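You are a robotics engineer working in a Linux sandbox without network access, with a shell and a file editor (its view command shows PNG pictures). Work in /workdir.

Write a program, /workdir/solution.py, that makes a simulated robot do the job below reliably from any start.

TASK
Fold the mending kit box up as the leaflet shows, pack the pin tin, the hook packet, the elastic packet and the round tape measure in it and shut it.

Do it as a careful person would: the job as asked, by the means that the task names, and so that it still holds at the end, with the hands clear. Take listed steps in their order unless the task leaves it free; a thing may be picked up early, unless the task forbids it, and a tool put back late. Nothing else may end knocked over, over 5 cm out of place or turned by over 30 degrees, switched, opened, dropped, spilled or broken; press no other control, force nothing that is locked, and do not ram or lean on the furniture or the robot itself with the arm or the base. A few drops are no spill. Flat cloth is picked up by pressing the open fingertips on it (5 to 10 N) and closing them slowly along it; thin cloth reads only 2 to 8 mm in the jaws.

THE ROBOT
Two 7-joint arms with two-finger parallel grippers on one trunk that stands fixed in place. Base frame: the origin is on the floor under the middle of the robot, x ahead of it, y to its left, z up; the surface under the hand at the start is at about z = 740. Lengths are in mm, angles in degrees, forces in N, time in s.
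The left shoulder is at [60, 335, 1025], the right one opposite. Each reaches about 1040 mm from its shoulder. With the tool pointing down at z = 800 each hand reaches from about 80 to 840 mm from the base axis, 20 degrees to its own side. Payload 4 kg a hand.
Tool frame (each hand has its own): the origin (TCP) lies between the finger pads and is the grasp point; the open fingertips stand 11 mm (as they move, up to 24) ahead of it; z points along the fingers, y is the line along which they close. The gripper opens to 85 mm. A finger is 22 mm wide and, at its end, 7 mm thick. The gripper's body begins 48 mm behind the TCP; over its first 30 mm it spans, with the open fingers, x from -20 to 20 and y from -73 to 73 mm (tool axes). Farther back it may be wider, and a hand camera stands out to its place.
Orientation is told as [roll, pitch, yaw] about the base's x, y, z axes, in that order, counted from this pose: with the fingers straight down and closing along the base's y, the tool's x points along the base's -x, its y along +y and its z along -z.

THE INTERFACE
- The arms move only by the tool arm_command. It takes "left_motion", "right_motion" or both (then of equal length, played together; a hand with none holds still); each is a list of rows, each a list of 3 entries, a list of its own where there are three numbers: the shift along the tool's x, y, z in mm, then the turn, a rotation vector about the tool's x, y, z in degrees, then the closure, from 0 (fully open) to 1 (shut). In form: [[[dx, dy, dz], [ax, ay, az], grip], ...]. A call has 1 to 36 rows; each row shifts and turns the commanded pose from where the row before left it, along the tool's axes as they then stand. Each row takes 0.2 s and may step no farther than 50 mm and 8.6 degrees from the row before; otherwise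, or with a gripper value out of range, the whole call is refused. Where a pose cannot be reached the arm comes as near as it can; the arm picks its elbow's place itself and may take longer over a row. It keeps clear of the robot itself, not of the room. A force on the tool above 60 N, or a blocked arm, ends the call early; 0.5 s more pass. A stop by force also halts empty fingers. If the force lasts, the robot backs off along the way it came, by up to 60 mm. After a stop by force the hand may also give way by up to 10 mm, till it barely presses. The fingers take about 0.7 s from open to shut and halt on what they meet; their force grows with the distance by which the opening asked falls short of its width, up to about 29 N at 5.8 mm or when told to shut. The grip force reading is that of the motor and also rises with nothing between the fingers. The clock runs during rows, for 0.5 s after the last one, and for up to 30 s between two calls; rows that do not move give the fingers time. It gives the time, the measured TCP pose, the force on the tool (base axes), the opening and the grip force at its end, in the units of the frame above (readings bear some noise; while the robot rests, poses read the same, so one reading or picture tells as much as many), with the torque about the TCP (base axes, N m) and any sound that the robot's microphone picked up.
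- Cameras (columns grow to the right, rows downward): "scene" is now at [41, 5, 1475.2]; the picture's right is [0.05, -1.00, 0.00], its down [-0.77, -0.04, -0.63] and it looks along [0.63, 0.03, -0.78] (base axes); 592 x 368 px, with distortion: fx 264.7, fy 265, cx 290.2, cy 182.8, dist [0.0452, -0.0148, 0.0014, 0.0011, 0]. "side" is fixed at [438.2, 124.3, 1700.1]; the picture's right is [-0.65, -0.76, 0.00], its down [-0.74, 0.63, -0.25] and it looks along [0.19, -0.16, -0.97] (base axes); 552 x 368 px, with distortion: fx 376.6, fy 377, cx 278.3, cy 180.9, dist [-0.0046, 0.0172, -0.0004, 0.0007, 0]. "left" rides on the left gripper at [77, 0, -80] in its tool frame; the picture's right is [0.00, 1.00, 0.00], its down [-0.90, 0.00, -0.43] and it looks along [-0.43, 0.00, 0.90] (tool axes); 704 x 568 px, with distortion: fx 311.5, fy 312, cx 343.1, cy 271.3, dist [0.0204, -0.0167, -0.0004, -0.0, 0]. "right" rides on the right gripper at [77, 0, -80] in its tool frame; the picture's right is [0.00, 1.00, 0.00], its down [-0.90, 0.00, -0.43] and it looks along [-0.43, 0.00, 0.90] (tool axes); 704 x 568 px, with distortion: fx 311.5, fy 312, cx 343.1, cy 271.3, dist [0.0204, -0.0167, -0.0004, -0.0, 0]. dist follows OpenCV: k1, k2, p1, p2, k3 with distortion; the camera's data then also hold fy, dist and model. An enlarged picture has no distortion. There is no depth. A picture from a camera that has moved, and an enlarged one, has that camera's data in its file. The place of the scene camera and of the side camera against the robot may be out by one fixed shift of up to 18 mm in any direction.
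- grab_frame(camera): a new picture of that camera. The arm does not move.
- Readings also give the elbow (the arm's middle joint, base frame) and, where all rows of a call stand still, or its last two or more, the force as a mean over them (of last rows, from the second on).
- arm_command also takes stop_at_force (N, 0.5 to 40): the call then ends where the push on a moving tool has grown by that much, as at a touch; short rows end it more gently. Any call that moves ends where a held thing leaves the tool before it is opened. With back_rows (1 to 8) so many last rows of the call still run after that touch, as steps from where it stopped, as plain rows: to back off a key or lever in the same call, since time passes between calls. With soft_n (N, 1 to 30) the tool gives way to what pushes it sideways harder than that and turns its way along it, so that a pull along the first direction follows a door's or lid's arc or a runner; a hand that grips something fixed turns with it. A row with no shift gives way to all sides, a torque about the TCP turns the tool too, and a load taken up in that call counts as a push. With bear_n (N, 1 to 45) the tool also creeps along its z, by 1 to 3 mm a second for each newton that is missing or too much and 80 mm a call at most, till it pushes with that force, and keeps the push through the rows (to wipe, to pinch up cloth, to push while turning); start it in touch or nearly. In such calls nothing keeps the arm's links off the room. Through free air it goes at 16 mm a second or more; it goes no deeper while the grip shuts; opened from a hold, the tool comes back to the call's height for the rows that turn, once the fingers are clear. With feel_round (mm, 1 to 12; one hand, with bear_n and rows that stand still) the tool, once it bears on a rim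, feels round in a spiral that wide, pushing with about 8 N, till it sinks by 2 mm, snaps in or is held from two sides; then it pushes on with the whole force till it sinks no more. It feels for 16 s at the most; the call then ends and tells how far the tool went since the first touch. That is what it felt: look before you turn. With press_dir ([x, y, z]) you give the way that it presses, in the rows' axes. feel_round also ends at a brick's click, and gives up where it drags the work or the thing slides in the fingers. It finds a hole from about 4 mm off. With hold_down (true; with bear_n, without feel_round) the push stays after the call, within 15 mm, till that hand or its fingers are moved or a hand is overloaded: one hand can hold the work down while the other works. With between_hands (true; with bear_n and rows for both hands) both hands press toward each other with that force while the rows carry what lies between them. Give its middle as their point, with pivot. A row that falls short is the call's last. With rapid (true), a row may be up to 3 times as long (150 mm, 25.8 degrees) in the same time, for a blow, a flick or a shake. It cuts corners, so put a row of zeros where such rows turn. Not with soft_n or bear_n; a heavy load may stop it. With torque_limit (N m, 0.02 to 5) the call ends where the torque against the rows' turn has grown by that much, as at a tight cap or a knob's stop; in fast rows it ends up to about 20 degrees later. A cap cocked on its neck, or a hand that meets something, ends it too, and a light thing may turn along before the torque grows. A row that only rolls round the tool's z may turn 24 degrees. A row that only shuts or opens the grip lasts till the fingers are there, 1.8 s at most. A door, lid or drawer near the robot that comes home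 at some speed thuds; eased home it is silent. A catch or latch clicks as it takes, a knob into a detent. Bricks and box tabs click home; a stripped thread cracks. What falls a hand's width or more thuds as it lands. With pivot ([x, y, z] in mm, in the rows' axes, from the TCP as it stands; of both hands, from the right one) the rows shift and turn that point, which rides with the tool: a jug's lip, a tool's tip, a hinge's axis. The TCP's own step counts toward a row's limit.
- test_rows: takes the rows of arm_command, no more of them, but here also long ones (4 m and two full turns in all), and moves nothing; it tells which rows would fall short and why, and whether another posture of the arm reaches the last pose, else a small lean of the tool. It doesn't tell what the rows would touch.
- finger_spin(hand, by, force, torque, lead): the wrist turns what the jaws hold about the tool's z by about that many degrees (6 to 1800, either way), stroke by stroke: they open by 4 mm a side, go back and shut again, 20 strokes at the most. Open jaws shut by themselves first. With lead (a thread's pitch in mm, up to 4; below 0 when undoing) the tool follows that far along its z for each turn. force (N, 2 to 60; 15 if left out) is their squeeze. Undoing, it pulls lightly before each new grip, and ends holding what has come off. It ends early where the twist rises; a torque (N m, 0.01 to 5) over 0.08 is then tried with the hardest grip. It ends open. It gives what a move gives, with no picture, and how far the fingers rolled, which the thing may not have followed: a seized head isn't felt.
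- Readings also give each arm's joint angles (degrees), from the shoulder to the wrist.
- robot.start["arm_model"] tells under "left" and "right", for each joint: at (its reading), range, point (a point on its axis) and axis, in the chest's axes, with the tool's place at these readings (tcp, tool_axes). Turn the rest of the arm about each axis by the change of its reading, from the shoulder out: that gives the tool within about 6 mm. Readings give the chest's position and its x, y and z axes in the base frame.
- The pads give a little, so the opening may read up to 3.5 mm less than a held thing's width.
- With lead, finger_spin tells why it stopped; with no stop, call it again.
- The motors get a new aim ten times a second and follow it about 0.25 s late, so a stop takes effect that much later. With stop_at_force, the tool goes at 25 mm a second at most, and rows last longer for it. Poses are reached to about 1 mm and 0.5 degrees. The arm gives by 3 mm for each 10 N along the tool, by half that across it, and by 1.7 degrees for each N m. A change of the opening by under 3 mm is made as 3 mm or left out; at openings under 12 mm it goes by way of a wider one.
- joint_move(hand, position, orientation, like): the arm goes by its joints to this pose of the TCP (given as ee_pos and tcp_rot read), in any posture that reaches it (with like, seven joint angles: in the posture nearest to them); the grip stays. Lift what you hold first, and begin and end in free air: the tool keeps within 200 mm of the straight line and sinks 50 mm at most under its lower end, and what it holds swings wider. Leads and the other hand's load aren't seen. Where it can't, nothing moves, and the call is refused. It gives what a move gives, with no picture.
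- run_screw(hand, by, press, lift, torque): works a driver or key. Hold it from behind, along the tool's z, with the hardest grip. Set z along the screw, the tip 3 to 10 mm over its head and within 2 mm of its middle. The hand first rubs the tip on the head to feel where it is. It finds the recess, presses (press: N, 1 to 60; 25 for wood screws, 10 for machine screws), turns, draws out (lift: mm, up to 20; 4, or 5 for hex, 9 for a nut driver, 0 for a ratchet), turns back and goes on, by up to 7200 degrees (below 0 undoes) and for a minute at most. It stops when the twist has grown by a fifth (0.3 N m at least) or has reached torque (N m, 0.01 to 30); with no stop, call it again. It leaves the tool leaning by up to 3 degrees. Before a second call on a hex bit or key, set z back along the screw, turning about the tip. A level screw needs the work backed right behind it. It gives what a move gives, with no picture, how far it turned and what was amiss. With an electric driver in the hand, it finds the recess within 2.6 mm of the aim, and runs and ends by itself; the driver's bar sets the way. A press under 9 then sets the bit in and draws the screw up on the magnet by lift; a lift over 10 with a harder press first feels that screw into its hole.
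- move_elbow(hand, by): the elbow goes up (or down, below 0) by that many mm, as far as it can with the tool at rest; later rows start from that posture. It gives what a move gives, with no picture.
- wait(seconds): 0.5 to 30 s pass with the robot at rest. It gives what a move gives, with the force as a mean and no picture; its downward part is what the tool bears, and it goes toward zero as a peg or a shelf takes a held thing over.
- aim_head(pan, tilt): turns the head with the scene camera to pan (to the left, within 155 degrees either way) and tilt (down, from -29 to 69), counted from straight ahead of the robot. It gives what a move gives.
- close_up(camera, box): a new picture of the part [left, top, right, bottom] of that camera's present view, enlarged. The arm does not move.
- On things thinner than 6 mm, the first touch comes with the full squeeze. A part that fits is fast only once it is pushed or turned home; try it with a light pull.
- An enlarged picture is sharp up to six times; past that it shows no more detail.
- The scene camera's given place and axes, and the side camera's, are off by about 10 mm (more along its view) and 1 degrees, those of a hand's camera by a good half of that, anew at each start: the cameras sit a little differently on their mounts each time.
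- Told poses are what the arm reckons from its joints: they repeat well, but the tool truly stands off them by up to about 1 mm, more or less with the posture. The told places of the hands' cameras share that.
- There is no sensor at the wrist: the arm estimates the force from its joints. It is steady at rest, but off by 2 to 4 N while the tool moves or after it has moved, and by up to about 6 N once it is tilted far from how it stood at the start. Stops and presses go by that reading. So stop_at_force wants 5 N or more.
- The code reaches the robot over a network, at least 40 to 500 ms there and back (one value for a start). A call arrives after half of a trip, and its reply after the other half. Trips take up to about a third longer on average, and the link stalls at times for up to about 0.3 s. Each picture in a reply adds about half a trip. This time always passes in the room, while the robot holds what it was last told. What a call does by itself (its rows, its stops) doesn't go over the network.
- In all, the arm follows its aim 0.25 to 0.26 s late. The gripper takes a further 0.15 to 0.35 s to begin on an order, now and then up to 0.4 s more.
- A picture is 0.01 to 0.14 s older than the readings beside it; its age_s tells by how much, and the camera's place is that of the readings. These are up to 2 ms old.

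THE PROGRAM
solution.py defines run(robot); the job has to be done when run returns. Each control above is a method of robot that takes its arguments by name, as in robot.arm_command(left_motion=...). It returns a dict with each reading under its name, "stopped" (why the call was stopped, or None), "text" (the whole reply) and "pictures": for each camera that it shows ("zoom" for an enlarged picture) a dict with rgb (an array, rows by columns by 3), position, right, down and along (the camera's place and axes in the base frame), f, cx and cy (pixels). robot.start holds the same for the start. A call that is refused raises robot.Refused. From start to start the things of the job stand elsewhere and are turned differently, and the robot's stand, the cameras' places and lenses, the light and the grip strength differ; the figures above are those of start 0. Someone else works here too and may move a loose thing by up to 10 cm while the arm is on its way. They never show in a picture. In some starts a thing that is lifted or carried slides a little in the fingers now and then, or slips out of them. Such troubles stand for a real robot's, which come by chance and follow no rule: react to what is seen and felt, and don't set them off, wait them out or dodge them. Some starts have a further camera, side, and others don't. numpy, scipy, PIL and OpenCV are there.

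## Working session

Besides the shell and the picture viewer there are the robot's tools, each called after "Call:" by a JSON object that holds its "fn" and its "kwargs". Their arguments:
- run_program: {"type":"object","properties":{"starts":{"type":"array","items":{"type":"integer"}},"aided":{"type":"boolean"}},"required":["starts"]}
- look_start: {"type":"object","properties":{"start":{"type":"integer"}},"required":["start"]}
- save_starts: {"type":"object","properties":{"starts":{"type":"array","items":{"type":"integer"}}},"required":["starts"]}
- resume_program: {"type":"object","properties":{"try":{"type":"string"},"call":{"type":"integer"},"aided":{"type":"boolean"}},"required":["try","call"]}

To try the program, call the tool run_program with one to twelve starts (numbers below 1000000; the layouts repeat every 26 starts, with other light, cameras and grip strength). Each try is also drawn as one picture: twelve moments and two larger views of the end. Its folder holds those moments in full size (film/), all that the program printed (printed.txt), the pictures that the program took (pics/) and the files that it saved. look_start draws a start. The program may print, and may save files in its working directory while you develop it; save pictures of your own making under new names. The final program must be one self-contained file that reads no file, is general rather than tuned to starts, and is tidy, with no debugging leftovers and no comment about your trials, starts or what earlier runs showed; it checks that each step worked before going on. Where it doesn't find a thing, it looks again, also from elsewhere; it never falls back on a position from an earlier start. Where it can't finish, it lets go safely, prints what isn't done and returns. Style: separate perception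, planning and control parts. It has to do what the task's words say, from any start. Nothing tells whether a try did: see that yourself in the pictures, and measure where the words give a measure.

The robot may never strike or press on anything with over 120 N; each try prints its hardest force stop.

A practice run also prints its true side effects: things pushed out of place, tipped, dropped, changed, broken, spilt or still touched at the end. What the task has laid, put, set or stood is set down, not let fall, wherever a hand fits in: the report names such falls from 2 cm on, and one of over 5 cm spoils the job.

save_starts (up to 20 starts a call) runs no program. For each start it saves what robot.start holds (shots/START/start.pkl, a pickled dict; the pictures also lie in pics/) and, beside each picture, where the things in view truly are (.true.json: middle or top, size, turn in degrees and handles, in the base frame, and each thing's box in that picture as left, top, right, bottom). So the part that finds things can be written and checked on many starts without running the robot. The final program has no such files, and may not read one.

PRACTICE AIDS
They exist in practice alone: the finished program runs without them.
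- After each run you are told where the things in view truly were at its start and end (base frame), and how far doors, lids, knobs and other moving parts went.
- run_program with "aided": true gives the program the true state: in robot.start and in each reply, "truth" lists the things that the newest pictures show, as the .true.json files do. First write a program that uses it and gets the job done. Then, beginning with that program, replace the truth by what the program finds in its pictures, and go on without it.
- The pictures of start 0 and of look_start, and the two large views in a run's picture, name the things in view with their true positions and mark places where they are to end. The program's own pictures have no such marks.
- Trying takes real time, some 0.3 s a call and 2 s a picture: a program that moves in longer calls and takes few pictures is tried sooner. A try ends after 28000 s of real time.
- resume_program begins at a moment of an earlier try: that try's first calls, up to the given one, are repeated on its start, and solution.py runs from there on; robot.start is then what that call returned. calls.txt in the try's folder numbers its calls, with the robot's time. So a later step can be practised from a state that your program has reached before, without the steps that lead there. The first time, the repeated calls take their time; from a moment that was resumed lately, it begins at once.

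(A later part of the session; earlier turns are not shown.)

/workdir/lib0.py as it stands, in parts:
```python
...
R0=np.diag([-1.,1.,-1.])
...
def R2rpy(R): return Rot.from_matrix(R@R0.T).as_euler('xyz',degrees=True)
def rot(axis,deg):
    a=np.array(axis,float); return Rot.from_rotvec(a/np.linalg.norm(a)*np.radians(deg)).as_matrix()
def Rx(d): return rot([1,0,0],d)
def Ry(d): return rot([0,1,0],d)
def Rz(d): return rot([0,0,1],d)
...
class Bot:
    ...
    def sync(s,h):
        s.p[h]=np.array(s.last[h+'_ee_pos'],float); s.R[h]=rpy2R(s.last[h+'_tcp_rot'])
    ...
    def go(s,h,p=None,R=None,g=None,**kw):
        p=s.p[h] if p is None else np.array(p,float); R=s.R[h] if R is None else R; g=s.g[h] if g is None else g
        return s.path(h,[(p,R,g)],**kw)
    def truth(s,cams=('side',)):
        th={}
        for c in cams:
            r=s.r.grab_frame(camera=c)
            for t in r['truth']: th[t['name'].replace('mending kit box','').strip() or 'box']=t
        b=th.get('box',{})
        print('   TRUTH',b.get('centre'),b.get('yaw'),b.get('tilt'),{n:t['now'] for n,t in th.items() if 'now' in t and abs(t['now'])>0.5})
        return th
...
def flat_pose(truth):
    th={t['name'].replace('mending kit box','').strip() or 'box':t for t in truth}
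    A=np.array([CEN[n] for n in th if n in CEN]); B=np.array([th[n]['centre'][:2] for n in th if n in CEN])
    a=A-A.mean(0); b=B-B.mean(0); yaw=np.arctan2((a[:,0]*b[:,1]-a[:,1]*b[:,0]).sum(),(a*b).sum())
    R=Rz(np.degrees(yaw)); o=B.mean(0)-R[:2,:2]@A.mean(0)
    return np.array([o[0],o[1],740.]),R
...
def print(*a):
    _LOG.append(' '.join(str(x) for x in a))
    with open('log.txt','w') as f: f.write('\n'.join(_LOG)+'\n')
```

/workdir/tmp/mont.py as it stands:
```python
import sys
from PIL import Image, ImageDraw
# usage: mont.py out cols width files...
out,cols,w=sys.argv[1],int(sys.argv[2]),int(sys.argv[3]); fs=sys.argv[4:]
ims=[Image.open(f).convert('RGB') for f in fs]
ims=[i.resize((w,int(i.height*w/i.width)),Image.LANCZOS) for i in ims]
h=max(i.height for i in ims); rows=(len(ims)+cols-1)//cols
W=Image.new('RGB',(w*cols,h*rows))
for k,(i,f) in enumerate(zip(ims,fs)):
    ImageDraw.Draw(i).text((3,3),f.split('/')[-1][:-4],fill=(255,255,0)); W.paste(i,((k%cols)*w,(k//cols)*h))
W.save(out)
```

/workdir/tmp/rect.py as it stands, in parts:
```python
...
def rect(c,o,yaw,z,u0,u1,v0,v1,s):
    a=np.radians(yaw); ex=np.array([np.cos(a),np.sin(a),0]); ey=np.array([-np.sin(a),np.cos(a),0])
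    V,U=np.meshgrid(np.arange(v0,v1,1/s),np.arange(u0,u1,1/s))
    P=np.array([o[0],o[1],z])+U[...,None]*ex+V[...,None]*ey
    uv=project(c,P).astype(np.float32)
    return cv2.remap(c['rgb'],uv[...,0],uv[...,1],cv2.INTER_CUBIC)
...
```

Call:
{"fn": "resume_program", "kwargs": {"try": "010_start5", "call": 11, "aided": true}}

```text
start 5: the program ran to its end; ended at 122 s after 57 calls; force stops 0; side effects: kit box is still touched; picture: runs/013_start5/film.png
truly, at the start (base frame, mm): mending kit box middle [637.0, -14.0, 741.0], turned -5.0 degrees; pin tin middle [602.0, -258.0, 749.0], turned -34.0 degrees; mending kit box inside top [637.0, -12.0, 743.0], turned -5.0 degrees; hook packet middle [667.0, -460.0, 749.0], turned -80.0 degrees; elastic packet middle [668.0, 456.0, 749.0], turned 99.0 degrees; round tape measure middle [865.0, 251.0, 749.0], turned -25.0 degrees; mending kit box left lid wing middle [555.0, 195.0, 741.0], turned to 0.0 degrees (shut 90.0, open 0.0); mending kit box left back ear middle [536.0, 96.0, 741.0], turned to 0.0 degrees (shut 90.0, open 0.0); mending kit box lid middle [655.0, 182.0, 741.0], turned to 0.0 degrees (shut 90.0, open 0.0); mending kit box left front ear middle [517.0, -106.0, 741.0], turned to -0.0 degrees (shut 90.0, open 0.0); mending kit box back wall middle [646.0, 87.0, 741.0], turned to -0.0 degrees (shut 90.0, open 0.0); mending kit box inner wall middle [623.0, -170.0, 741.0], turned to 0.0 degrees (shut 90.0, open 0.0); mending kit box wall top middle [625.0, -143.0, 741.0], turned to -0.0 degrees (shut 90.0, open 0.0); mending kit box left side middle [526.0, -4.0, 741.0], turned to 0.0 degrees (shut 90.0, open 0.0); mending kit box lid flap middle [664.0, 273.0, 741.0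], turned to 0.0 degrees (shut 90.0, open 0.0); mending kit box front wall middle [628.0, -115.0, 741.0], turned to -0.0 degrees (shut 90.0, open 0.0)
truly, at the end (base frame, mm): mending kit box middle [528.0, -17.0, 741.0], turned -5.0 degrees; pin tin middle [602.0, -258.0, 749.0], turned -34.0 degrees; mending kit box inside top [528.0, -15.0, 743.0], turned -5.0 degrees; hook packet middle [667.0, -460.0, 749.0], turned -80.0 degrees; elastic packet middle [668.0, 456.0, 749.0], turned 99.0 degrees; round tape measure middle [865.0, 251.0, 749.0], turned -25.0 degrees; mending kit box left side middle [432.0, -9.0, 764.0], turned to 68.2 degrees (shut 90.0, open 0.0); mending kit box front wall middle [519.0, -118.0, 742.0], turned to 0.0 degrees (shut 90.0, open 0.0); mending kit box back wall middle [536.0, 84.0, 741.0], turned to 0.0 degrees (shut 90.0, open 0.0); mending kit box left back ear middle [440.0, 92.0, 764.0], turned to 0.0 degrees (shut 90.0, open 0.0); mending kit box left front ear middle [424.0, -111.0, 764.0], turned to 0.0 degrees (shut 90.0, open 0.0); mending kit box wall top middle [517.0, -145.0, 742.0], turned to -0.0 degrees (shut 90.0, open 0.0); mending kit box right side middle [638.0, -26.0, 742.0], turned to 0.0 degrees (shut 90.0, open 0.0); mending kit box inner wall middle [515.0, -173.0, 742.0], turned to -0.0 degrees (shut 90.0, open 0.0); mending kit box right back ear middle [646.0, 75.0, 742.0], turned to 0.3 degrees (shut 90.0, open 0.0); mending kit box right front ear middle [630.0, -128.0, 742.0], turned to 0.2 degrees (shut 90.0, open 0.0)
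truly, parts that move: mending kit box left lid wing turns from 90 (shut) to 0 (open) degrees: 0 at the start, 0 to 0 on the way, 0 at the end; mending kit box left back ear turns from 90 (shut) to 0 (open) degrees: 0 at the start, 0 to 0 on the way, 0 at the end; mending kit box lid turns from 90 (shut) to 0 (open) degrees: 0 at the start, 0 to 0 on the way, -0 at the end; mending kit box left front ear turns from 90 (shut) to 0 (open) degrees: -0 at the start, -0 to -0 on the way, 0 at the end; mending kit box back wall turns from 90 (shut) to 0 (open) degrees: -0 at the start, -0 to -0 on the way, 0 at the end; mending kit box inner wall turns from 90 (shut) to 0 (open) degrees: 0 at the start, 0 to 0 on the way, -0 at the end; mending kit box wall top turns from 90 (shut) to 0 (open) degrees: -0 at the start, -0 to -0 on the way, -0 at the end; mending kit box left side turns from 90 (shut) to 0 (open) degrees: 0 at the start, 0 to 118.2 on the way, 68.2 at the end
```

```bash
cd /workdir; cat $(ls -d runs/* | tail -1)/log.txt | cut -c1-230
```

```text
t20 l [553.6, 144.4, 860.9] err [0.2 0.  0.4] 0.3 F [-2.2, -2.1, 0.7] w 0.0  
t23 l [687.2, -8.8, 823.9] err [-1.4  0.4 -0.5] 0.2 F [-1.4, 0.8, -0.1] w 0.0  
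t26 r [556.8, 1.4, 809.8] err [-0.5  0.2  0.3] 0.2 F [1.7, 2.0, -0.7] w 85.2  
t27 r [557.5, 1.6, 763.3] err [ 0.2  0.4 -0.2] 0.3 F [3.8, 0.8, -0.7] w 85.2  
t28 r [557.6, 1.0, 758.1] err [ 0.3 -0.2  1.6] 0.2 F [2.8, -0.3, 2.6] w 85.2  
t29 r [557.5, 1.4, 757.7] err [0.2 0.2 1.2] 0.4 F [0.0, -2.7, 12.5] w 85.6  
t30 l [688.3, -10.1, 770.3] err [-0.3 -0.9  0.9] 0.1 F [-1.9, 0.1, 0.7] w 0.0  
t32 l [688.5, -9.8, 765.1] err [-0.1 -0.6  0.2] 0.1 F [-0.8, 0.1, -1.0] w 0.0  
t33 l [675.1, -8.0, 765.1] err [0.4 0.1 0.2] 0.2 F [1.2, 0.1, 0.4] w 0.0  
[-4.6, -6.6, 34.1] [557.8, 1.7, 757.1]
t33 l [674.7, -7.9, 766.8] err [ 4.  -0.1  1.9] 0.8 F [7.6, -0.5, -1.4] w 0.0  
[-4.8, -6.6, 34.1] [557.8, 1.7, 757.1]
t34 l [674.1, -7.7, 769.1] err [ 7.4 -0.3  4.2] 1.4 F [11.8, -1.5, 0.1] w 0.0  
[-4.8, -6.7, 34.4] [557.8, 1.7, 757.1]
t35 l [659.6, -7.2, 766.8] err [-4.1 -0.   1.9] 0.7 F [2.9, 1.0, 5.3] w 0.0  
[-6.0, -5.1, 33.8] [557.4, 2.5, 757.1]
   TRUTH [526.0, -15.0, 741.0] -4.0 0 {}
t36 l [658.9, -7.2, 766.6] err [-4.8  0.   0.3] 0.8 F [1.3, 0.7, 4.0] w 0.0  
   TRUTH [526.0, -15.0, 741.0] -5.0 0 {}
t37 l [657.7, -7.3, 766.5] err [-6.5 -0.1 -1.9] 1.0 F [0.8, 2.5, 3.5] w 0.0  
   TRUTH [526.0, -15.0, 741.0] -5.0 0 {}
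t39 l [663.2, -7.3, 768.9] err [-1.4 -0.  -2.2] 0.3 F [-1.4, 0.3, 0.8] w 0.0  
   TRUTH [526.0, -15.0, 741.0] -5.0 0 {}
t40 l [663.7, -7.8, 773.3] err [-1.1 -0.5 -1.4] 0.2 F [-0.6, -0.6, -0.4] w 0.0  
   TRUTH [526.0, -15.0, 741.0] -5.0 0 {}
t41 l [663.6, -7.0, 776.3] err [-1.1  0.3 -2.1] 0.3 F [0.3, -0.3, 0.9] w 0.0  
   TRUTH [526.0, -15.0, 741.0] -5.0 0 {}
t42 l [661.9, -7.4, 784.6] err [-1.5 -0.2 -1.3] 0.3 F [-0.6, -0.9, 0.5] w 0.0  
   TRUTH [526.0, -15.0, 741.0] -5.0 0 {}
t44 l [677.0, -8.6, 784.5] err [-1.6 -0.2 -1.9] 0.3 F [-1.8, -0.5, 0.6] w 0.0  
   TRUTH [526.0, -15.0, 741.0] -5.0 0 {}
t45 l [687.5, 120.7, 862.9] err [-1.4 -0.5 -1.5] 0.5 F [-0.5, 0.4, -0.8] w 0.0  
t46 r [557.1, 1.5, 787.3] err [ -0.4   0.1 -20.4] 0.3 F [0.2, 1.1, 0.1] w 85.2  
t48 r [457.1, -98.4, 788.0] err [0.  0.1 0.7] 0.2 F [1.7, -0.3, 0.3] w 0.0  
t50 l [499.5, -13.0, 829.5] err [-0.8 -0.  -0.5] 0.5 F [0.4, -0.4, 0.5] w 85.2  
t50 l [499.6, -12.6, 761.4] err [-0.7  0.4 -0.6] 0.6 F [0.3, -0.1, 0.5] w 85.2  
t52 l [500.1, -12.9, 756.5] err [-0.2  0.1 10.5] 0.2 F [-5.5, 4.9, 20.0] w 85.6  
t54 r [344.0, -0.1, 820.2] err [ 1.8 -0.1  0.2] 0.3 F [4.0, 1.2, 0.6] w 0.0  
t56 r [344.3, -1.5, 741.6] err [ 1.1 -1.4 -0.1] 0.5 F [5.1, 0.3, 0.0] w 0.0  
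t58 r [376.7, -3.4, 741.3] err [-0.4 -0.5 -0.4] 0.4 F [2.7, 1.9, -0.8] w 0.0  
t63 r [436.0, -7.7, 792.0] err [ 0.9 -0.   1.4] 0.3 F [0.0, -0.8, -0.2] w 0.0  
   TRUTH [527.0, -16.0, 741.0] -5.0 0 {'left side': 118.2}
t66 r [382.6, -3.3, 774.1] err [ 1.4 -0.1  0.2] 0.3 F [1.4, 0.6, 0.1] w 0.0  
   TRUTH [527.0, -16.0, 741.0] -5.0 0 {'left side': 59.3}
t71 r [435.8, -7.9, 791.5] err [ 0.7 -0.2  0.9] 0.2 F [0.6, 0.2, 0.1] w 0.0  
   TRUTH [527.0, -16.0, 741.0] -5.0 0 {'left side': 117.8}
t75 r [382.3, -2.9, 774.4] err [1.1 0.3 0.5] 0.4 F [3.2, -0.7, 0.1] w 0.0  
   TRUTH [527.0, -16.0, 741.0] -5.0 0 {'left side': 62.6}
t80 r [435.4, -7.3, 792.1] err [0.3 0.4 1.5] 0.2 F [-1.3, 1.4, 1.5] w 0.0  
   TRUTH [527.0, -16.0, 741.0] -5.0 0 {'left side': 116.6}
t88 r [382.2, -3.3, 774.6] err [ 1.  -0.1  0.7] 0.3 F [1.9, 1.2, -1.3] w 0.0  
   TRUTH [527.0, -16.0, 741.0] -5.0 0 {'left side': 67.5}
t94 r [435.6, -7.0, 792.1] err [0.5 0.7 1.5] 0.3 F [1.8, 2.7, 1.7] w 0.0  
   TRUTH [528.0, -17.0, 741.0] -5.0 0 {'left side': 116.2}
t122 r [381.4, -3.1, 774.6] err [0.2 0.1 0.7] 0.3 F [2.7, 0.3, -0.3] w 0.0  
   TRUTH [528.0, -17.0, 741.0] -5.0 0 {'left side': 68.2}
```

```bash
cd /workdir; cat lib0.py > solution.py; cat >> solution.py <<'EOF'
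def run(robot):
    b=Bot(robot)
    o,B=flat_pose(robot.start['truth'])
    def P(u,v,z,R,L=24.4): return o+B@np.array([u,v,z])-L*R[:,2]
    RL=B@Rx(-35)@R0
    b.go('left',P(-10,15,60,RL),RL,1)
    b.go('left',P(-10,15,12,RL))
    b.go('left',P(-10,15,5,RL),v=3)
    b.go('left',bear_n=32,hold_down=True,press_dir=(RL.T@[0,0,-1]).tolist())
    RR=B@Ry(-5)@Rz(-90)@R0
    def C(u,z): return P(u,-40,z,RR,11.2)+42.6*(B@Ry(-5))[:,0]
    b.go('right',C(-145,60),RR,0)
    b.go('right',C(-145,5))
    b.go('right',C(-145,0.5))
    for u in (-137,-134,-131):
        b.go('right',C(u,0.5)); print(b.last['left_ft_force'],b.last['left_ee_pos'])
    b.truth()
    def arc(a,r): return C(-86.5-r*np.cos(np.radians(a)),r*np.sin(np.radians(a)))
    for a in (3,6,10,15,20,30):
        b.go('right',arc(a,44),v=2)
        b.truth()
    robot.close_up(camera='scene',box=[230,130,370,260])
    b.go('right',C(-150,22),v=10)
    b.truth()
    b.go('right',b.p['right']+[-50,-100,150])
    b.go('left',b.p['left']+[0,0,50])
    b.go('left',b.p['left']+[-50,300,100])
    cam=robot.start['pictures']['scene']; c=np.array(cam['position']); al=np.array(cam['along'])
    z=-np.array(cam['right']); x=al; R=np.array([x,np.cross(z,x),z]).T
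    u,_,vt=np.linalg.svd(R); R=u@vt
    p=c+al*400+z*30
    for k,RR in enumerate((R,R@Rz(90))):
        print(robot.joint_move(hand='right',position=p.tolist(),orientation=R2rpy(RR).tolist())['stopped']); b.last=robot.wait(seconds=.5); b.sync('right')
        for g in ((0,1) if k==0 else (1,)):
            b.go('right',g=g)
            cx,cy=cam['cx'],cam['cy']
            robot.close_up(camera='scene',box=[cx-45,cy-62,cx+155,cy+62])
            robot.close_up(camera='scene',box=[cx-45,cy-40,cx+45,cy+20])
EOF
```

```text
(no output)
```

Call:
{"fn": "run_program", "kwargs": {"starts": [5], "aided": true}}

```text
start 5: the program ran to its end; ended at 45 s after 42 calls; force stops 0; side effects: none; picture: runs/014_start5/film.png
truly, at the start (base frame, mm): mending kit box middle [637.0, -14.0, 741.0], turned -5.0 degrees; pin tin middle [602.0, -258.0, 749.0], turned -34.0 degrees; mending kit box inside top [637.0, -12.0, 743.0], turned -5.0 degrees; hook packet middle [667.0, -460.0, 749.0], turned -80.0 degrees; elastic packet middle [668.0, 456.0, 749.0], turned 99.0 degrees; round tape measure middle [865.0, 251.0, 749.0], turned -25.0 degrees; mending kit box left lid wing middle [555.0, 195.0, 741.0], turned to 0.0 degrees (shut 90.0, open 0.0); mending kit box left back ear middle [536.0, 96.0, 741.0], turned to 0.0 degrees (shut 90.0, open 0.0); mending kit box lid middle [655.0, 182.0, 741.0], turned to 0.0 degrees (shut 90.0, open 0.0); mending kit box left front ear middle [517.0, -106.0, 741.0], turned to -0.0 degrees (shut 90.0, open 0.0); mending kit box back wall middle [646.0, 87.0, 741.0], turned to -0.0 degrees (shut 90.0, open 0.0); mending kit box inner wall middle [623.0, -170.0, 741.0], turned to 0.0 degrees (shut 90.0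, open 0.0); mending kit box wall top middle [625.0, -143.0, 741.0], turned to -0.0 degrees (shut 90.0, open 0.0); mending kit box left side middle [526.0, -4.0, 741.0], turned to 0.0 degrees (shut 90.0, open 0.0); mending kit box lid flap middle [664.0, 273.0, 741.0], turned to 0.0 degrees (shut 90.0, open 0.0); mending kit box front wall middle [628.0, -115.0, 741.0], turned to -0.0 degrees (shut 90.0, open 0.0)
truly, at the end (base frame, mm): mending kit box middle [639.0, -15.0, 742.0], turned -5.0 degrees; pin tin middle [602.0, -258.0, 749.0], turned -34.0 degrees; mending kit box inside top [639.0, -14.0, 743.0], turned -5.0 degrees; hook packet middle [667.0, -460.0, 749.0], turned -80.0 degrees; elastic packet middle [668.0, 456.0, 749.0], turned 99.0 degrees; round tape measure middle [865.0, 251.0, 749.0], turned -25.0 degrees; mending kit box lid flap middle [666.0, 272.0, 741.0], turned to 0.0 degrees (shut 90.0, open 0.0); mending kit box left lid wing middle [557.0, 194.0, 742.0], turned to 0.0 degrees (shut 90.0, open 0.0); mending kit box lid middle [657.0, 181.0, 742.0], turned to -0.0 degrees (shut 90.0, open 0.0); mending kit box left back ear middle [538.0, 95.0, 742.0], turned to 0.0 degrees (shut 90.0, open 0.0); mending kit box right lid wing middle [758.0, 175.0, 742.0], turned to 0.0 degrees (shut 90.0, open 0.0); mending kit box back wall middle [649.0, 86.0, 742.0], turned to 0.0 degrees (shut 90.0, open 0.0); mending kit box right back ear middle [759.0, 75.0, 742.0], turned to 0.0 degrees (shut 90.0, open 0.0); mending kit box left side middle [529.0, -5.0, 742.0], turned to 0.6 degrees (shut 90.0, open 0.0); mending kit box right side middle [750.0, -25.0, 742.0], turned to 0.0 degrees (shut 90.0, open 0.0)
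truly, parts that move: mending kit box left lid wing turns from 90 (shut) to 0 (open) degrees: 0 at the start, 0 to 0 on the way, 0 at the end; mending kit box left back ear turns from 90 (shut) to 0 (open) degrees: 0 at the start, 0 to 0 on the way, 0 at the end; mending kit box lid turns from 90 (shut) to 0 (open) degrees: 0 at the start, 0 to 0 on the way, -0 at the end; mending kit box left front ear turns from 90 (shut) to 0 (open) degrees: -0 at the start, -0 to -0 on the way, 0 at the end; mending kit box back wall turns from 90 (shut) to 0 (open) degrees: -0 at the start, -0 to -0 on the way, 0 at the end; mending kit box inner wall turns from 90 (shut) to 0 (open) degrees: 0 at the start, 0 to 0 on the way, -0 at the end; mending kit box wall top turns from 90 (shut) to 0 (open) degrees: -0 at the start, -0 to -0 on the way, -0 at the end; mending kit box left side turns from 90 (shut) to 0 (open) degrees: 0 at the start, 0 to 5 on the way, 0.6 at the end
```

```bash
cd /workdir; R=$(ls -d runs/* | tail -1); cat $R/log.txt | cut -c1-230; python3 tmp/mont.py tmp/a.png 2 700 $(ls $R/pics/*zoom.png | tail -6)
```

```text
t2 l [630.3, 16.1, 820.0] err [0.6 0.5 0. ] 0.3 F [-0.9, -1.0, 0.1] w 0.0  
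t3 l [629.5, 15.7, 771.9] err [-0.2  0.1 -0.1] 0.2 F [-2.1, 1.7, 0.7] w 0.0  
t4 l [629.4, 15.5, 764.3] err [-0.3 -0.1 -0.7] 0.2 F [-1.1, 0.8, 0.8] w 0.0  
t5 l [629.8, 15.6, 763.7] err [ 0.1  0.  -1.3] 0.1 F [-3.7, 1.8, 7.6] w 0.0  
t8 r [530.1, -43.8, 814.8] err [-0.2  0.7 -0.1] 0.1 F [-0.2, -1.5, 1.5] w 85.2  
t9 r [529.5, -44.8, 759.6] err [-0.8 -0.3 -0.3] 0.1 F [0.6, 1.7, 1.1] w 85.2  
t10 r [529.8, -44.1, 755.5] err [-0.5  0.4  0.1] 0.0 F [1.4, -0.4, 0.4] w 85.2  
t11 r [538.1, -45.3, 755.4] err [-0.1 -0.   0. ] 0.0 F [2.4, 0.5, 0.7] w 85.2  
[-9.9, 5.7, 28.5] [630.5, 15.0, 763.2]
t12 r [541.1, -45.3, 755.2] err [-0.1  0.2 -0.2] 0.1 F [1.9, -0.4, 1.3] w 85.2  
[-9.7, 5.6, 28.4] [630.6, 15.0, 763.2]
t13 r [542.1, -45.6, 755.0] err [-2.1  0.2 -0.4] 0.3 F [-0.1, 1.2, 2.1] w 85.2  
[-9.4, 5.4, 28.7] [630.7, 15.1, 763.1]
   TRUTH [638.0, -15.0, 741.0] -5.0 0 {}
t14 r [542.4, -45.9, 755.0] err [-2.4 -0.  -2.2] 0.3 F [-0.3, 0.6, 0.3] w 85.2  
   TRUTH [638.0, -15.0, 741.0] -5.0 0 {}
t15 r [542.8, -46.4, 757.0] err [-2.1 -0.5 -2.5] 0.2 F [-1.3, 1.2, -1.1] w 85.2  
   TRUTH [639.0, -15.0, 741.0] -5.0 0 {'left side': 2.2}
t16 r [543.1, -46.4, 759.6] err [-2.3 -0.5 -2.9] 0.3 F [-1.4, 1.2, -0.6] w 85.2  
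   TRUTH [639.0, -15.0, 741.0] -5.0 0 {'left side': 5.0}
t17 r [546.0, -46.3, 765.1] err [-0.2 -0.3 -1.2] 0.1 F [1.7, -1.0, 1.2] w 85.2  
   TRUTH [639.0, -15.0, 741.0] -5.0 0 {'left side': 0.6}
t18 r [547.7, -46.0, 769.1] err [ 0.4  0.1 -0.8] 0.0 F [1.4, -0.8, 1.5] w 85.2  
   TRUTH [639.0, -15.0, 741.0] -5.0 0 {'left side': 0.6}
t20 r [551.1, -46.2, 776.3] err [ 0.5  0.2 -0.6] 0.0 F [0.6, -0.2, -1.4] w 85.2  
   TRUTH [639.0, -15.0, 741.0] -5.0 0 {'left side': 0.6}
t21 r [525.6, -43.8, 776.8] err [ 0.3  0.3 -0.1] 0.1 F [2.1, 0.1, 1.3] w 85.2  
   TRUTH [639.0, -15.0, 741.0] -5.0 0 {'left side': 0.6}
t23 r [475.6, -144.0, 926.6] err [ 0.3  0.1 -0.3] 0.2 F [1.9, 0.9, -0.6] w 85.2  
t24 l [629.9, 16.2, 793.3] err [  0.1   0.6 -20.4] 0.2 F [-1.8, -1.0, 1.4] w 0.0  
t26 l [579.2, 315.1, 894.0] err [-0.7 -1.1  0.7] 0.2 F [-0.1, -1.8, 0.4] w 0.0  
None
t35 r [316.3, 36.8, 1186.2] err [0. 0. 0.] 0.0 F [3.6, 0.8, -1.9] w 85.2  
t38 r [316.3, 36.8, 1186.2] err [0. 0. 0.] 0.0 F [3.7, 0.7, -1.9] w 0.0  
None
t45 r [315.4, 36.4, 1186.4] err [0. 0. 0.] 0.0 F [4.9, 0.6, -3.1] w 0.0  
```

View /workdir/tmp/a.png

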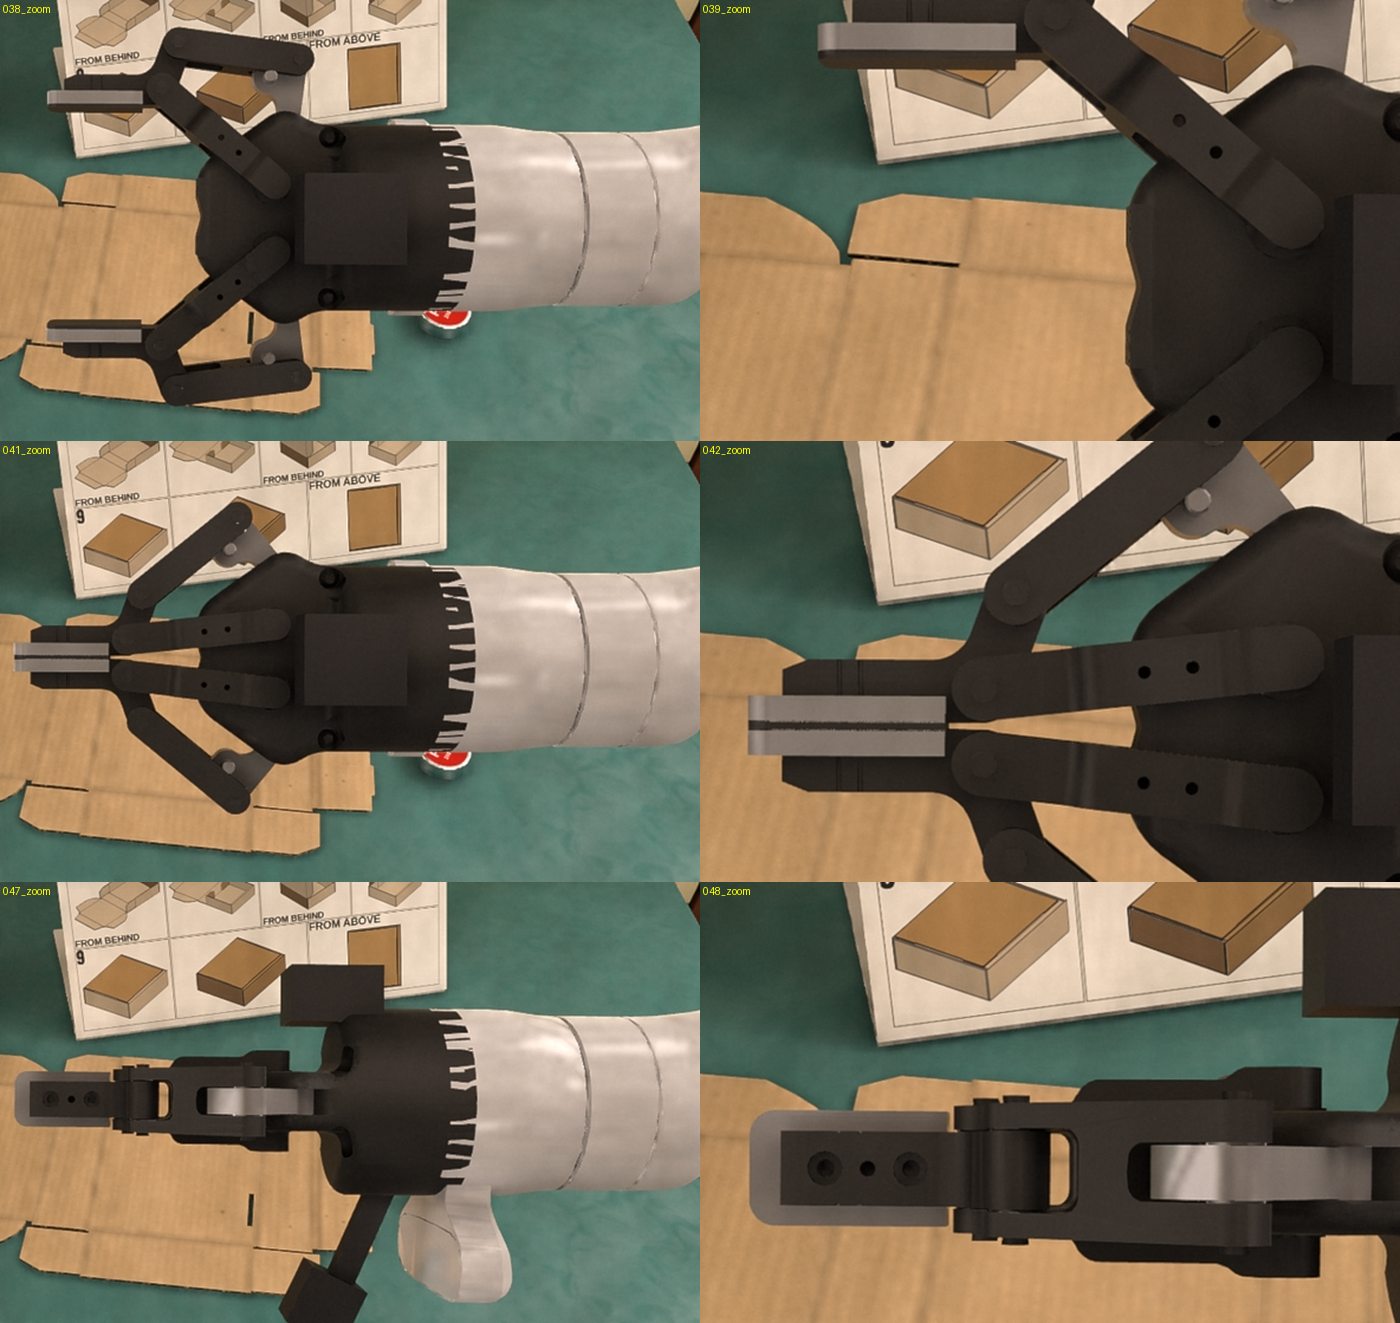

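```bash
cd /workdir
mkdir -p src; cat > src/10_base.py <<'EOF'
import numpy as np
import cv2
from scipy.spatial.transform import Rotation

# ---------------------------------------------------------------- geometry
DOWN = np.diag([-1.0, 1.0, -1.0])
UP = np.array([0.0, 0.0, 1.0])


def vec(*a):
    return np.array(a, float)


def turn(axis, deg):
    axis = np.asarray(axis, float)
    return Rotation.from_rotvec(axis / np.linalg.norm(axis) * np.radians(deg)).as_matrix()


def rot_x(deg):
    return turn((1, 0, 0), deg)


def rot_y(deg):
    return turn((0, 1, 0), deg)


def rot_z(deg):
    return turn((0, 0, 1), deg)


def rotvec(R):
    return np.degrees(Rotation.from_matrix(R).as_rotvec())


def from_rotvec(deg):
    return Rotation.from_rotvec(np.radians(deg)).as_matrix()


def from_rpy(rpy):
    return Rotation.from_euler("xyz", rpy, degrees=True).as_matrix() @ DOWN


def sind(deg):
    return np.sin(np.radians(deg))


def cosd(deg):
    return np.cos(np.radians(deg))


def wrap(deg, span=360.0):
    return (deg + span / 2) % span - span / 2


def tool(yaw, lean_v=0.0, lean_u=0.0):
    """Tool axes: turned by yaw from fingers-down, the wrist then leaning towards +v and +u."""
    return rot_y(lean_u) @ rot_x(-lean_v) @ rot_z(yaw) @ DOWN


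def tip_length(width):
    """How far the fingertips stand ahead of the TCP at this opening."""
    return np.sqrt(57.5 ** 2 - (width / 2 - 5.7) ** 2) - 32.8


def pad_corner(R, width, side):
    """Offset from the TCP of the lowest point of the face of the pad that lies towards `side`."""
    x, y, z = R.T
    sign = np.sign(y @ side) if width > 0 else 0.0
    lean = abs(x[2]) / np.hypot(x[2], z[2])
    across = -np.sign(x[2]) * (9.0 * min(1.0, lean / 0.1) + 2.0 * lean)
    ahead = tip_length(width) - 2.0 + 2.0 * np.sqrt(1 - lean ** 2)
    return x * across + y * sign * width / 2 + z * ahead


class Frame:
    """The box's frame: u away from the robot, v towards the lid, z up from the table.

    With the lid on the right this frame is left-handed, so that one plan serves both ways round.
    """

    def __init__(self, x, y, yaw, side, z):
        self.x, self.y, self.yaw, self.side, self.z = x, y, yaw, side, z
        self.axes = rot_z(yaw) @ np.diag([1.0, side, 1.0])
        self.origin = vec(x, y, z)
        self.lid_hand, self.front_hand = ("left", "right") if side > 0 else ("right", "left")

    def point(self, p):
        return self.origin + np.asarray(p, float) @ self.axes.T

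    def local(self, p):
        return (np.asarray(p, float) - self.origin) @ self.axes

    def pose(self, p, R):
        return self.point(p), self.axes @ R @ np.diag([1.0, self.side, 1.0])

EOF
cat > src/50_arms.py <<'EOF'

# ---------------------------------------------------------------- control: the arms
HANDS = ("left", "right")
OPEN = 85.2


class Trouble(Exception):
    """A step did not come out as it should."""


def split_turn(hand, R):
    """The tool's lean (a rotation vector) and its yaw, unwrapped to the range of this hand's wrist."""
    z = R[:, 2]
    axis = np.cross(-UP, z)
    size = np.linalg.norm(axis)
    lean = axis / size * np.degrees(np.arctan2(size, -z[2])) if size > 1e-9 else np.zeros(3)
    flat = from_rotvec(lean).T @ R @ DOWN
    middle = 120.0 if hand == "left" else -120.0
    return lean, middle + wrap(np.degrees(np.arctan2(flat[1, 0], flat[0, 0])) - middle)


class Arms:
    """Moves the hands through absolute poses and keeps track of what was commanded."""

    def __init__(self, robot):
        self.robot = robot
        self.reading = robot.start
        self.pos, self.rot = {}, {}
        self.width = {h: min(OPEN, max(0.0, robot.start[h + "_gripper_width"])) for h in HANDS}
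        for hand in HANDS:
            self.adopt(hand)

    def measured(self, hand):
        return vec(*self.reading[hand + "_ee_pos"]), from_rpy(self.reading[hand + "_tcp_rot"])

    def force(self, hand):
        return vec(*self.reading[hand + "_ft_force"])

    def opening(self, hand):
        return self.reading[hand + "_gripper_width"]

    def adopt(self, hand):
        self.pos[hand], self.rot[hand] = self.measured(hand)

    def _steps(self, hand, way, step, swing):
        p0, R0, w0 = self.pos[hand], self.rot[hand], self.width[hand]
        steps = []
        for p, R, w in way:
            (lean0, yaw0), (lean, yaw) = split_turn(hand, R0), split_turn(hand, R)
            angle = np.linalg.norm(lean - lean0) * 0.6 + np.hypot(np.linalg.norm(lean - lean0) * 0.4, yaw - yaw0)
            n = max(1, int(np.ceil(max(np.linalg.norm(p - p0) / step, angle / swing))))
            for t in np.arange(1, n + 1) / n:
                steps.append((p0 + (p - p0) * t,
                              from_rotvec(lean0 + (lean - lean0) * t) @ rot_z(yaw0 + (yaw - yaw0) * t) @ DOWN,
                              w0 + (w - w0) * t))
            p0, R0, w0 = p, R, w
        return steps

    def _row(self, hand, p, R, width):
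        before = self.rot[hand]
        row = [(before.T @ (p - self.pos[hand])).tolist(), rotvec(before.T @ R).tolist(),
               float(np.clip(1 - width / OPEN, 0, 1))]
        self.pos[hand], self.rot[hand], self.width[hand] = p, R, width
        return row

    def follow(self, ways, step=40.0, swing=7.5, still=0, **options):
        """Takes each hand through its list of (position, axes, opening). Gives why it stopped, or None."""
        steps = {h: self._steps(h, way, step, swing) for h, way in ways.items()}
        count = max(map(len, steps.values())) + still
        for first in range(0, count, 36):
            rows = {h + "_motion": [self._row(h, *s[min(i, len(s) - 1)]) for i in range(first, min(first + 36, count))]
                    for h, s in steps.items()}
            self.reading = self.robot.arm_command(**rows, **options)
            log_move(self, ways)
            why = self.reading["stopped"]
            short = [line for line in self.reading["text"].split("\n") if "out of reach" in line]
            if why or short:
                for hand in HANDS if why else ways:
                    self.adopt(hand)
                return why or short[0]
        return None

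    def move(self, ways, free=False, **options):
        """As follow, but a stop is trouble. After a move that ends in free air the tracked pose is trued up."""
        why = self.follow(ways, **options)
        if why:
            raise Trouble(why)
        if free:
            for hand in ways:
                p, R = self.measured(hand)
                if np.linalg.norm(p - self.pos[hand]) > 1.5 or np.linalg.norm(rotvec(R.T @ self.rot[hand])) > 0.7:
                    self.adopt(hand)

    def shifted(self, hand, by, width=None):
        return self.pos[hand] + by, self.rot[hand], self.width[hand] if width is None else width

    def wait(self, seconds):
        self.reading = self.robot.wait(seconds=seconds)

    def bear_down(self, hand, newtons):
        """Presses straight down with a hand that is about to touch, and keeps pressing."""
        down = (self.rot[hand].T @ -UP).tolist()
        self.move({hand: [self.shifted(hand, 0)]}, still=7, bear_n=newtons, hold_down=True, press_dir=down)
        self.adopt(hand)

    def let_up(self, hand, height=75.0):
        self.move({hand: [self.shifted(hand, UP * 25)]}, step=8)
        self.move({hand: [self.shifted(hand, UP * (height - 25))]})
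        self.adopt(hand)

EOF
cat > src/60_fold.py <<'EOF'

# ---------------------------------------------------------------- planning
CARD = 3.0


def lift_path(length, to_angle, bite=7.0):
    """Path (outwards from the crease, up from the table) of a pad's lowest edge that folds a flat flap.

    The pad first bites on the flap's edge so that friction lifts it, then slips behind it and presses it over.
    """
    path = []
    for a in np.r_[0:25:2.5, 25:to_angle:7.5, to_angle]:
        if a <= 25:
            r = length - bite
            path.append((r * cosd(a), r * sind(a) + 0.3))
        elif a < 85:
            t = (a - 25) / 60
            slack = bite * max(0.0, 1 - 3 * t)
            path.append(((length - slack) * cosd(a) + 1.5 * t * sind(a), (length - slack) * sind(a) - 9 * t))
        else:
            r = length - 10
            path.append((r * cosd(a) + 1.5 * sind(a), 1.5 + r * sind(a) - 1.5 * cosd(a)))
    return path


class Folder:
    def __init__(self, arms, frame):
        self.arms, self.frame = arms, frame

    def at(self, point, R, width, side=(0, 0, 0)):
        """The pose that puts the lowest edge of a pad at this point of the box's frame."""
        return (*self.frame.pose(np.asarray(point, float) - pad_corner(R, width, vec(*side)), R), width)

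    def hold(self, hand, u, v, R, newtons=32):
        self.arms.move({hand: [self.at((u, v, 90), R, 0)]}, free=True)
        self.arms.move({hand: [self.at((u, v, 12), R, 0), self.at((u, v, 3), R, 0)]}, step=20)
        self.arms.bear_down(hand, newtons)

    def fold_flat_flap(self, hand, crease, out, length, R, to_angle, width=OPEN):
        crease, out = vec(*crease, 0), vec(*out, 0)

        def pose(o, z):
            return self.at(crease + out * o + UP * z, R, width, out)

        arms = self.arms
        arms.move({hand: [pose(length + 8, 80)]}, free=True)
        arms.move({hand: [pose(length + 8, 8)]}, free=True)
        arms.move({hand: [pose(length + 8, 0.0), pose(length + 2, 0.0)]}, step=4)
        path = lift_path(length, to_angle)
        arms.move({hand: [pose(*path[0])]}, step=3)
        arms.move({hand: [pose(*p) for p in path[1:11]]}, step=3)
        show_truth(arms)
        arms.move({hand: [pose(*p) for p in path[11:]]}, step=8)
        arms.wait(6)
        show_truth(arms)
        back = [pose(*p) for p in path[:16:-2]]
        arms.move({hand: back + [pose(length * 0.5, length + 25)]}, step=15, free=True)
        show_truth(arms)

EOF
cat > src/dev.py <<'EOF'

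# ---- development only
_LOG = []
def log(*a):
    _LOG.append(' '.join(str(x) for x in a))
    with open('log.txt', 'w') as f: f.write('\n'.join(_LOG) + '\n')
def log_move(arms, ways):
    r = arms.reading
    extra = [l[:150] for l in r['text'].split('\n') if l.startswith(('left hand','right hand')) or not l.startswith(('left', 'right', 'time', 'chest', 'head', 'stop'))]
    s = f"t{r['time']:.0f}"
    for h in ways:
        p, R = arms.measured(h)
        s += f" {h[0]} {np.round(p).astype(int).tolist()} e{np.round(p - arms.pos[h], 1).tolist()} F{np.round(arms.force(h)).astype(int).tolist()} w{r[h + '_gripper_width']:.0f}".replace(', ', ',')
    log(s, r['stopped'] or '', extra or '')
def short(n): return n.replace('mending kit box', '').strip() or 'box'
def get_truth(arms, cams=('side',)):
    th = {}
    for c in cams:
        for t in arms.robot.grab_frame(camera=c).get('truth', []): th[short(t['name'])] = t
    return th
def show_truth(arms, cams=('side',)):
    th = get_truth(arms, cams); b = th.get('box', {})
    log('   TRUTH', b.get('centre'), b.get('yaw'), b.get('tilt'), {n: t['now'] for n, t in th.items() if 'now' in t and abs(t['now']) > 1.5})
    return th
PIV = {'box': (0, 0), 'back wall': (0, 76.6), 'front wall': (0, -76.5), 'left side': (-86.5, 0), 'right side': (86.5, 0)}
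FLAT = {'lid': (0, 125.6), 'lid flap': (0, 268.6), 'left lid wing': (-82, 197.4), 'right lid wing': (82, 197.4), 'wall top': (0, -125.4), 'inner wall': (0, -132.2)}
def true_frame(th):
    A, B = [], []
    for n, t in th.items():
        p = t.get('pivot', t.get('centre'))
        if n in PIV or (n in FLAT and p[2] < 743): A.append({**PIV, **FLAT}[n]); B.append(p[:2])
    A, B = np.array(A, float), np.array(B, float); a = A - A.mean(0); b = B - B.mean(0)
    yaw = np.degrees(np.arctan2((a[:, 0] * b[:, 1] - a[:, 1] * b[:, 0]).sum(), (a * b).sum())) if len(A) > 2 else th['box']['yaw']
    o = B.mean(0) - rot_z(yaw)[:2, :2] @ A.mean(0); side = 1 if abs(yaw) < 90 else -1
    return Frame(o[0], o[1], wrap(yaw, 180), side, 740.)
def snap(arms, frame, centre=(0, 0, 20), half=150, cams=('scene',)):
    for cam in cams:
        c = arms.robot.start['pictures'].get(cam) if 0 else arms.robot.grab_frame(camera=cam)['pictures'][cam]
        d = frame.point(centre) - np.array(c['position']); z = d @ c['along']
        x, y, r = c['cx'] + c['f'] * (d @ c['right']) / z, c['cy'] + c['f'] * (d @ c['down']) / z, c['f'] * half / z
        arms.robot.close_up(camera=cam, box=[max(0, x - r), max(0, y - r * .62), x + r, y + r * .62])
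EOF
cat > mk.sh <<'EOF'
#!/bin/bash
# mk.sh exp.py : development build
cd /workdir; cat src/[0-9]*.py src/dev.py $1 > solution.py; python3 -c "import solution"
EOF
chmod +x mk.sh; cat > lg.sh <<'EOF'
#!/bin/bash
R=$(ls -d /workdir/runs/* | tail -1); echo $R; cat $R/log.txt | cut -c1-${1:-220}
EOF
chmod +x lg.sh; cat > exp.py <<'EOF'
def run(robot):
    arms = Arms(robot); f = true_frame(get_truth(arms, ('side', 'scene'))); k = Folder(arms, f)
    L, F = f.lid_hand, f.front_hand
    arms.move({L: [k.at((0, 60, 150), tool(90, 40), 0)], F: [k.at((0, -60, 150), tool(-90, -40), 0)]}, free=True)
    k.hold(L, 0, 30, tool(90, 40))
    for s in (-1, 1):
        k.fold_flat_flap(F, (86.5 * s, -25), (s, 0), 48.5, tool(-90, -40, 5 * s), 155)
    snap(arms, f)
    arms.let_up(L)
EOF
./mk.sh exp.py
```

```text
(no output)
```

Call:
{"fn": "run_program", "kwargs": {"starts": [19], "aided": true}}

```text
start 19: the program ran to its end; ended at 56 s after 32 calls; force stops 0; side effects: none; picture: runs/015_start19/film.png
truly, at the start (base frame, mm): mending kit box middle [567.0, 6.0, 741.0], turned -4.0 degrees; pin tin middle [607.0, -267.0, 749.0], turned -136.0 degrees; mending kit box inside top [567.0, 8.0, 743.0], turned -4.0 degrees; hook packet middle [570.0, -367.0, 749.0], turned -100.0 degrees; elastic packet middle [680.0, 417.0, 749.0], turned -139.0 degrees; round tape measure middle [546.0, 451.0, 749.0], turned 98.0 degrees; mending kit box left lid wing middle [480.0, 213.0, 741.0], turned to 0.0 degrees (shut 90.0, open 0.0); mending kit box lid middle [580.0, 203.0, 741.0], turned to 0.0 degrees (shut 90.0, open 0.0); mending kit box lid flap middle [586.0, 295.0, 741.0], turned to 0.0 degrees (shut 90.0, open 0.0); mending kit box inner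 wall middle [557.0, -150.0, 741.0], turned to 0.0 degrees (shut 90.0, open 0.0); mending kit box left back ear middle [463.0, 114.0, 741.0], turned to 0.0 degrees (shut 90.0, open 0.0); mending kit box wall top middle [559.0, -122.0, 741.0], turned to -0.0 degrees (shut 90.0, open 0.0); mending kit box back wall middle [574.0, 107.0, 741.0], turned to -0.0 degrees (shut 90.0, open 0.0); mending kit box front wall middle [560.0, -95.0, 741.0], turned to -0.0 degrees (shut 90.0, open 0.0); mending kit box left front ear middle [450.0, -89.0, 741.0], turned to -0.0 degrees (shut 90.0, open 0.0); mending kit box right lid wing middle [681.0, 200.0, 741.0], turned to 0.0 degrees (shut 90.0, open 0.0)
truly, at the end (base frame, mm): mending kit box middle [567.0, 6.0, 741.0], turned -5.0 degrees; pin tin middle [607.0, -267.0, 749.0], turned -136.0 degrees; mending kit box inside top [567.0, 7.0, 743.0], turned -5.0 degrees; hook packet middle [570.0, -367.0, 749.0], turned -100.0 degrees; elastic packet middle [680.0, 417.0, 749.0], turned -139.0 degrees; round tape measure middle [546.0, 451.0, 749.0], turned 98.0 degrees; mending kit box right side middle [678.0, -3.0, 746.0], turned to 10.3 degrees (shut 90.0, open 0.0); mending kit box back wall middle [575.0, 107.0, 741.0], turned to 0.0 degrees (shut 90.0, open 0.0); mending kit box right front ear middle [669.0, -105.0, 746.0], turned to 0.0 degrees (shut 90.0, open 0.0); mending kit box front wall middle [559.0, -95.0, 742.0], turned to 0.0 degrees (shut 90.0, open 0.0); mending kit box left side middle [456.0, 15.0, 742.0], turned to 0.0 degrees (shut 90.0, open 0.0); mending kit box right back ear middle [685.0, 97.0, 746.0], turned to 0.0 degrees (shut 90.0, open 0.0); mending kit box left back ear middle [465.0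, 115.0, 742.0], turned to 0.0 degrees (shut 90.0, open 0.0); mending kit box wall top middle [557.0, -123.0, 742.0], turned to -0.0 degrees (shut 90.0, open 0.0); mending kit box inner wall middle [554.0, -150.0, 742.0], turned to -0.0 degrees (shut 90.0, open 0.0); mending kit box lid middle [583.0, 202.0, 741.0], turned to -0.0 degrees (shut 90.0, open 0.0)
truly, parts that move: mending kit box left lid wing turns from 90 (shut) to 0 (open) degrees: 0 at the start, 0 to 0 on the way, 0 at the end; mending kit box lid turns from 90 (shut) to 0 (open) degrees: 0 at the start, -0.1 to 0 on the way, -0 at the end; mending kit box lid flap turns from 90 (shut) to 0 (open) degrees: 0 at the start, 0 to 0 on the way, 0 at the end; mending kit box inner wall turns from 90 (shut) to 0 (open) degrees: 0 at the start, 0 to 0 on the way, -0 at the end; mending kit box left back ear turns from 90 (shut) to 0 (open) degrees: 0 at the start, 0 to 0 on the way, 0 at the end; mending kit box wall top turns from 90 (shut) to 0 (open) degrees: -0 at the start, -0 to -0 on the way, -0 at the end; mending kit box back wall turns from 90 (shut) to 0 (open) degrees: -0 at the start, -0 to 0.1 on the way, 0 at the end; mending kit box front wall turns from 90 (shut) to 0 (open) degrees: -0 at the start, -0 to -0 on the way, 0 at the end
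```

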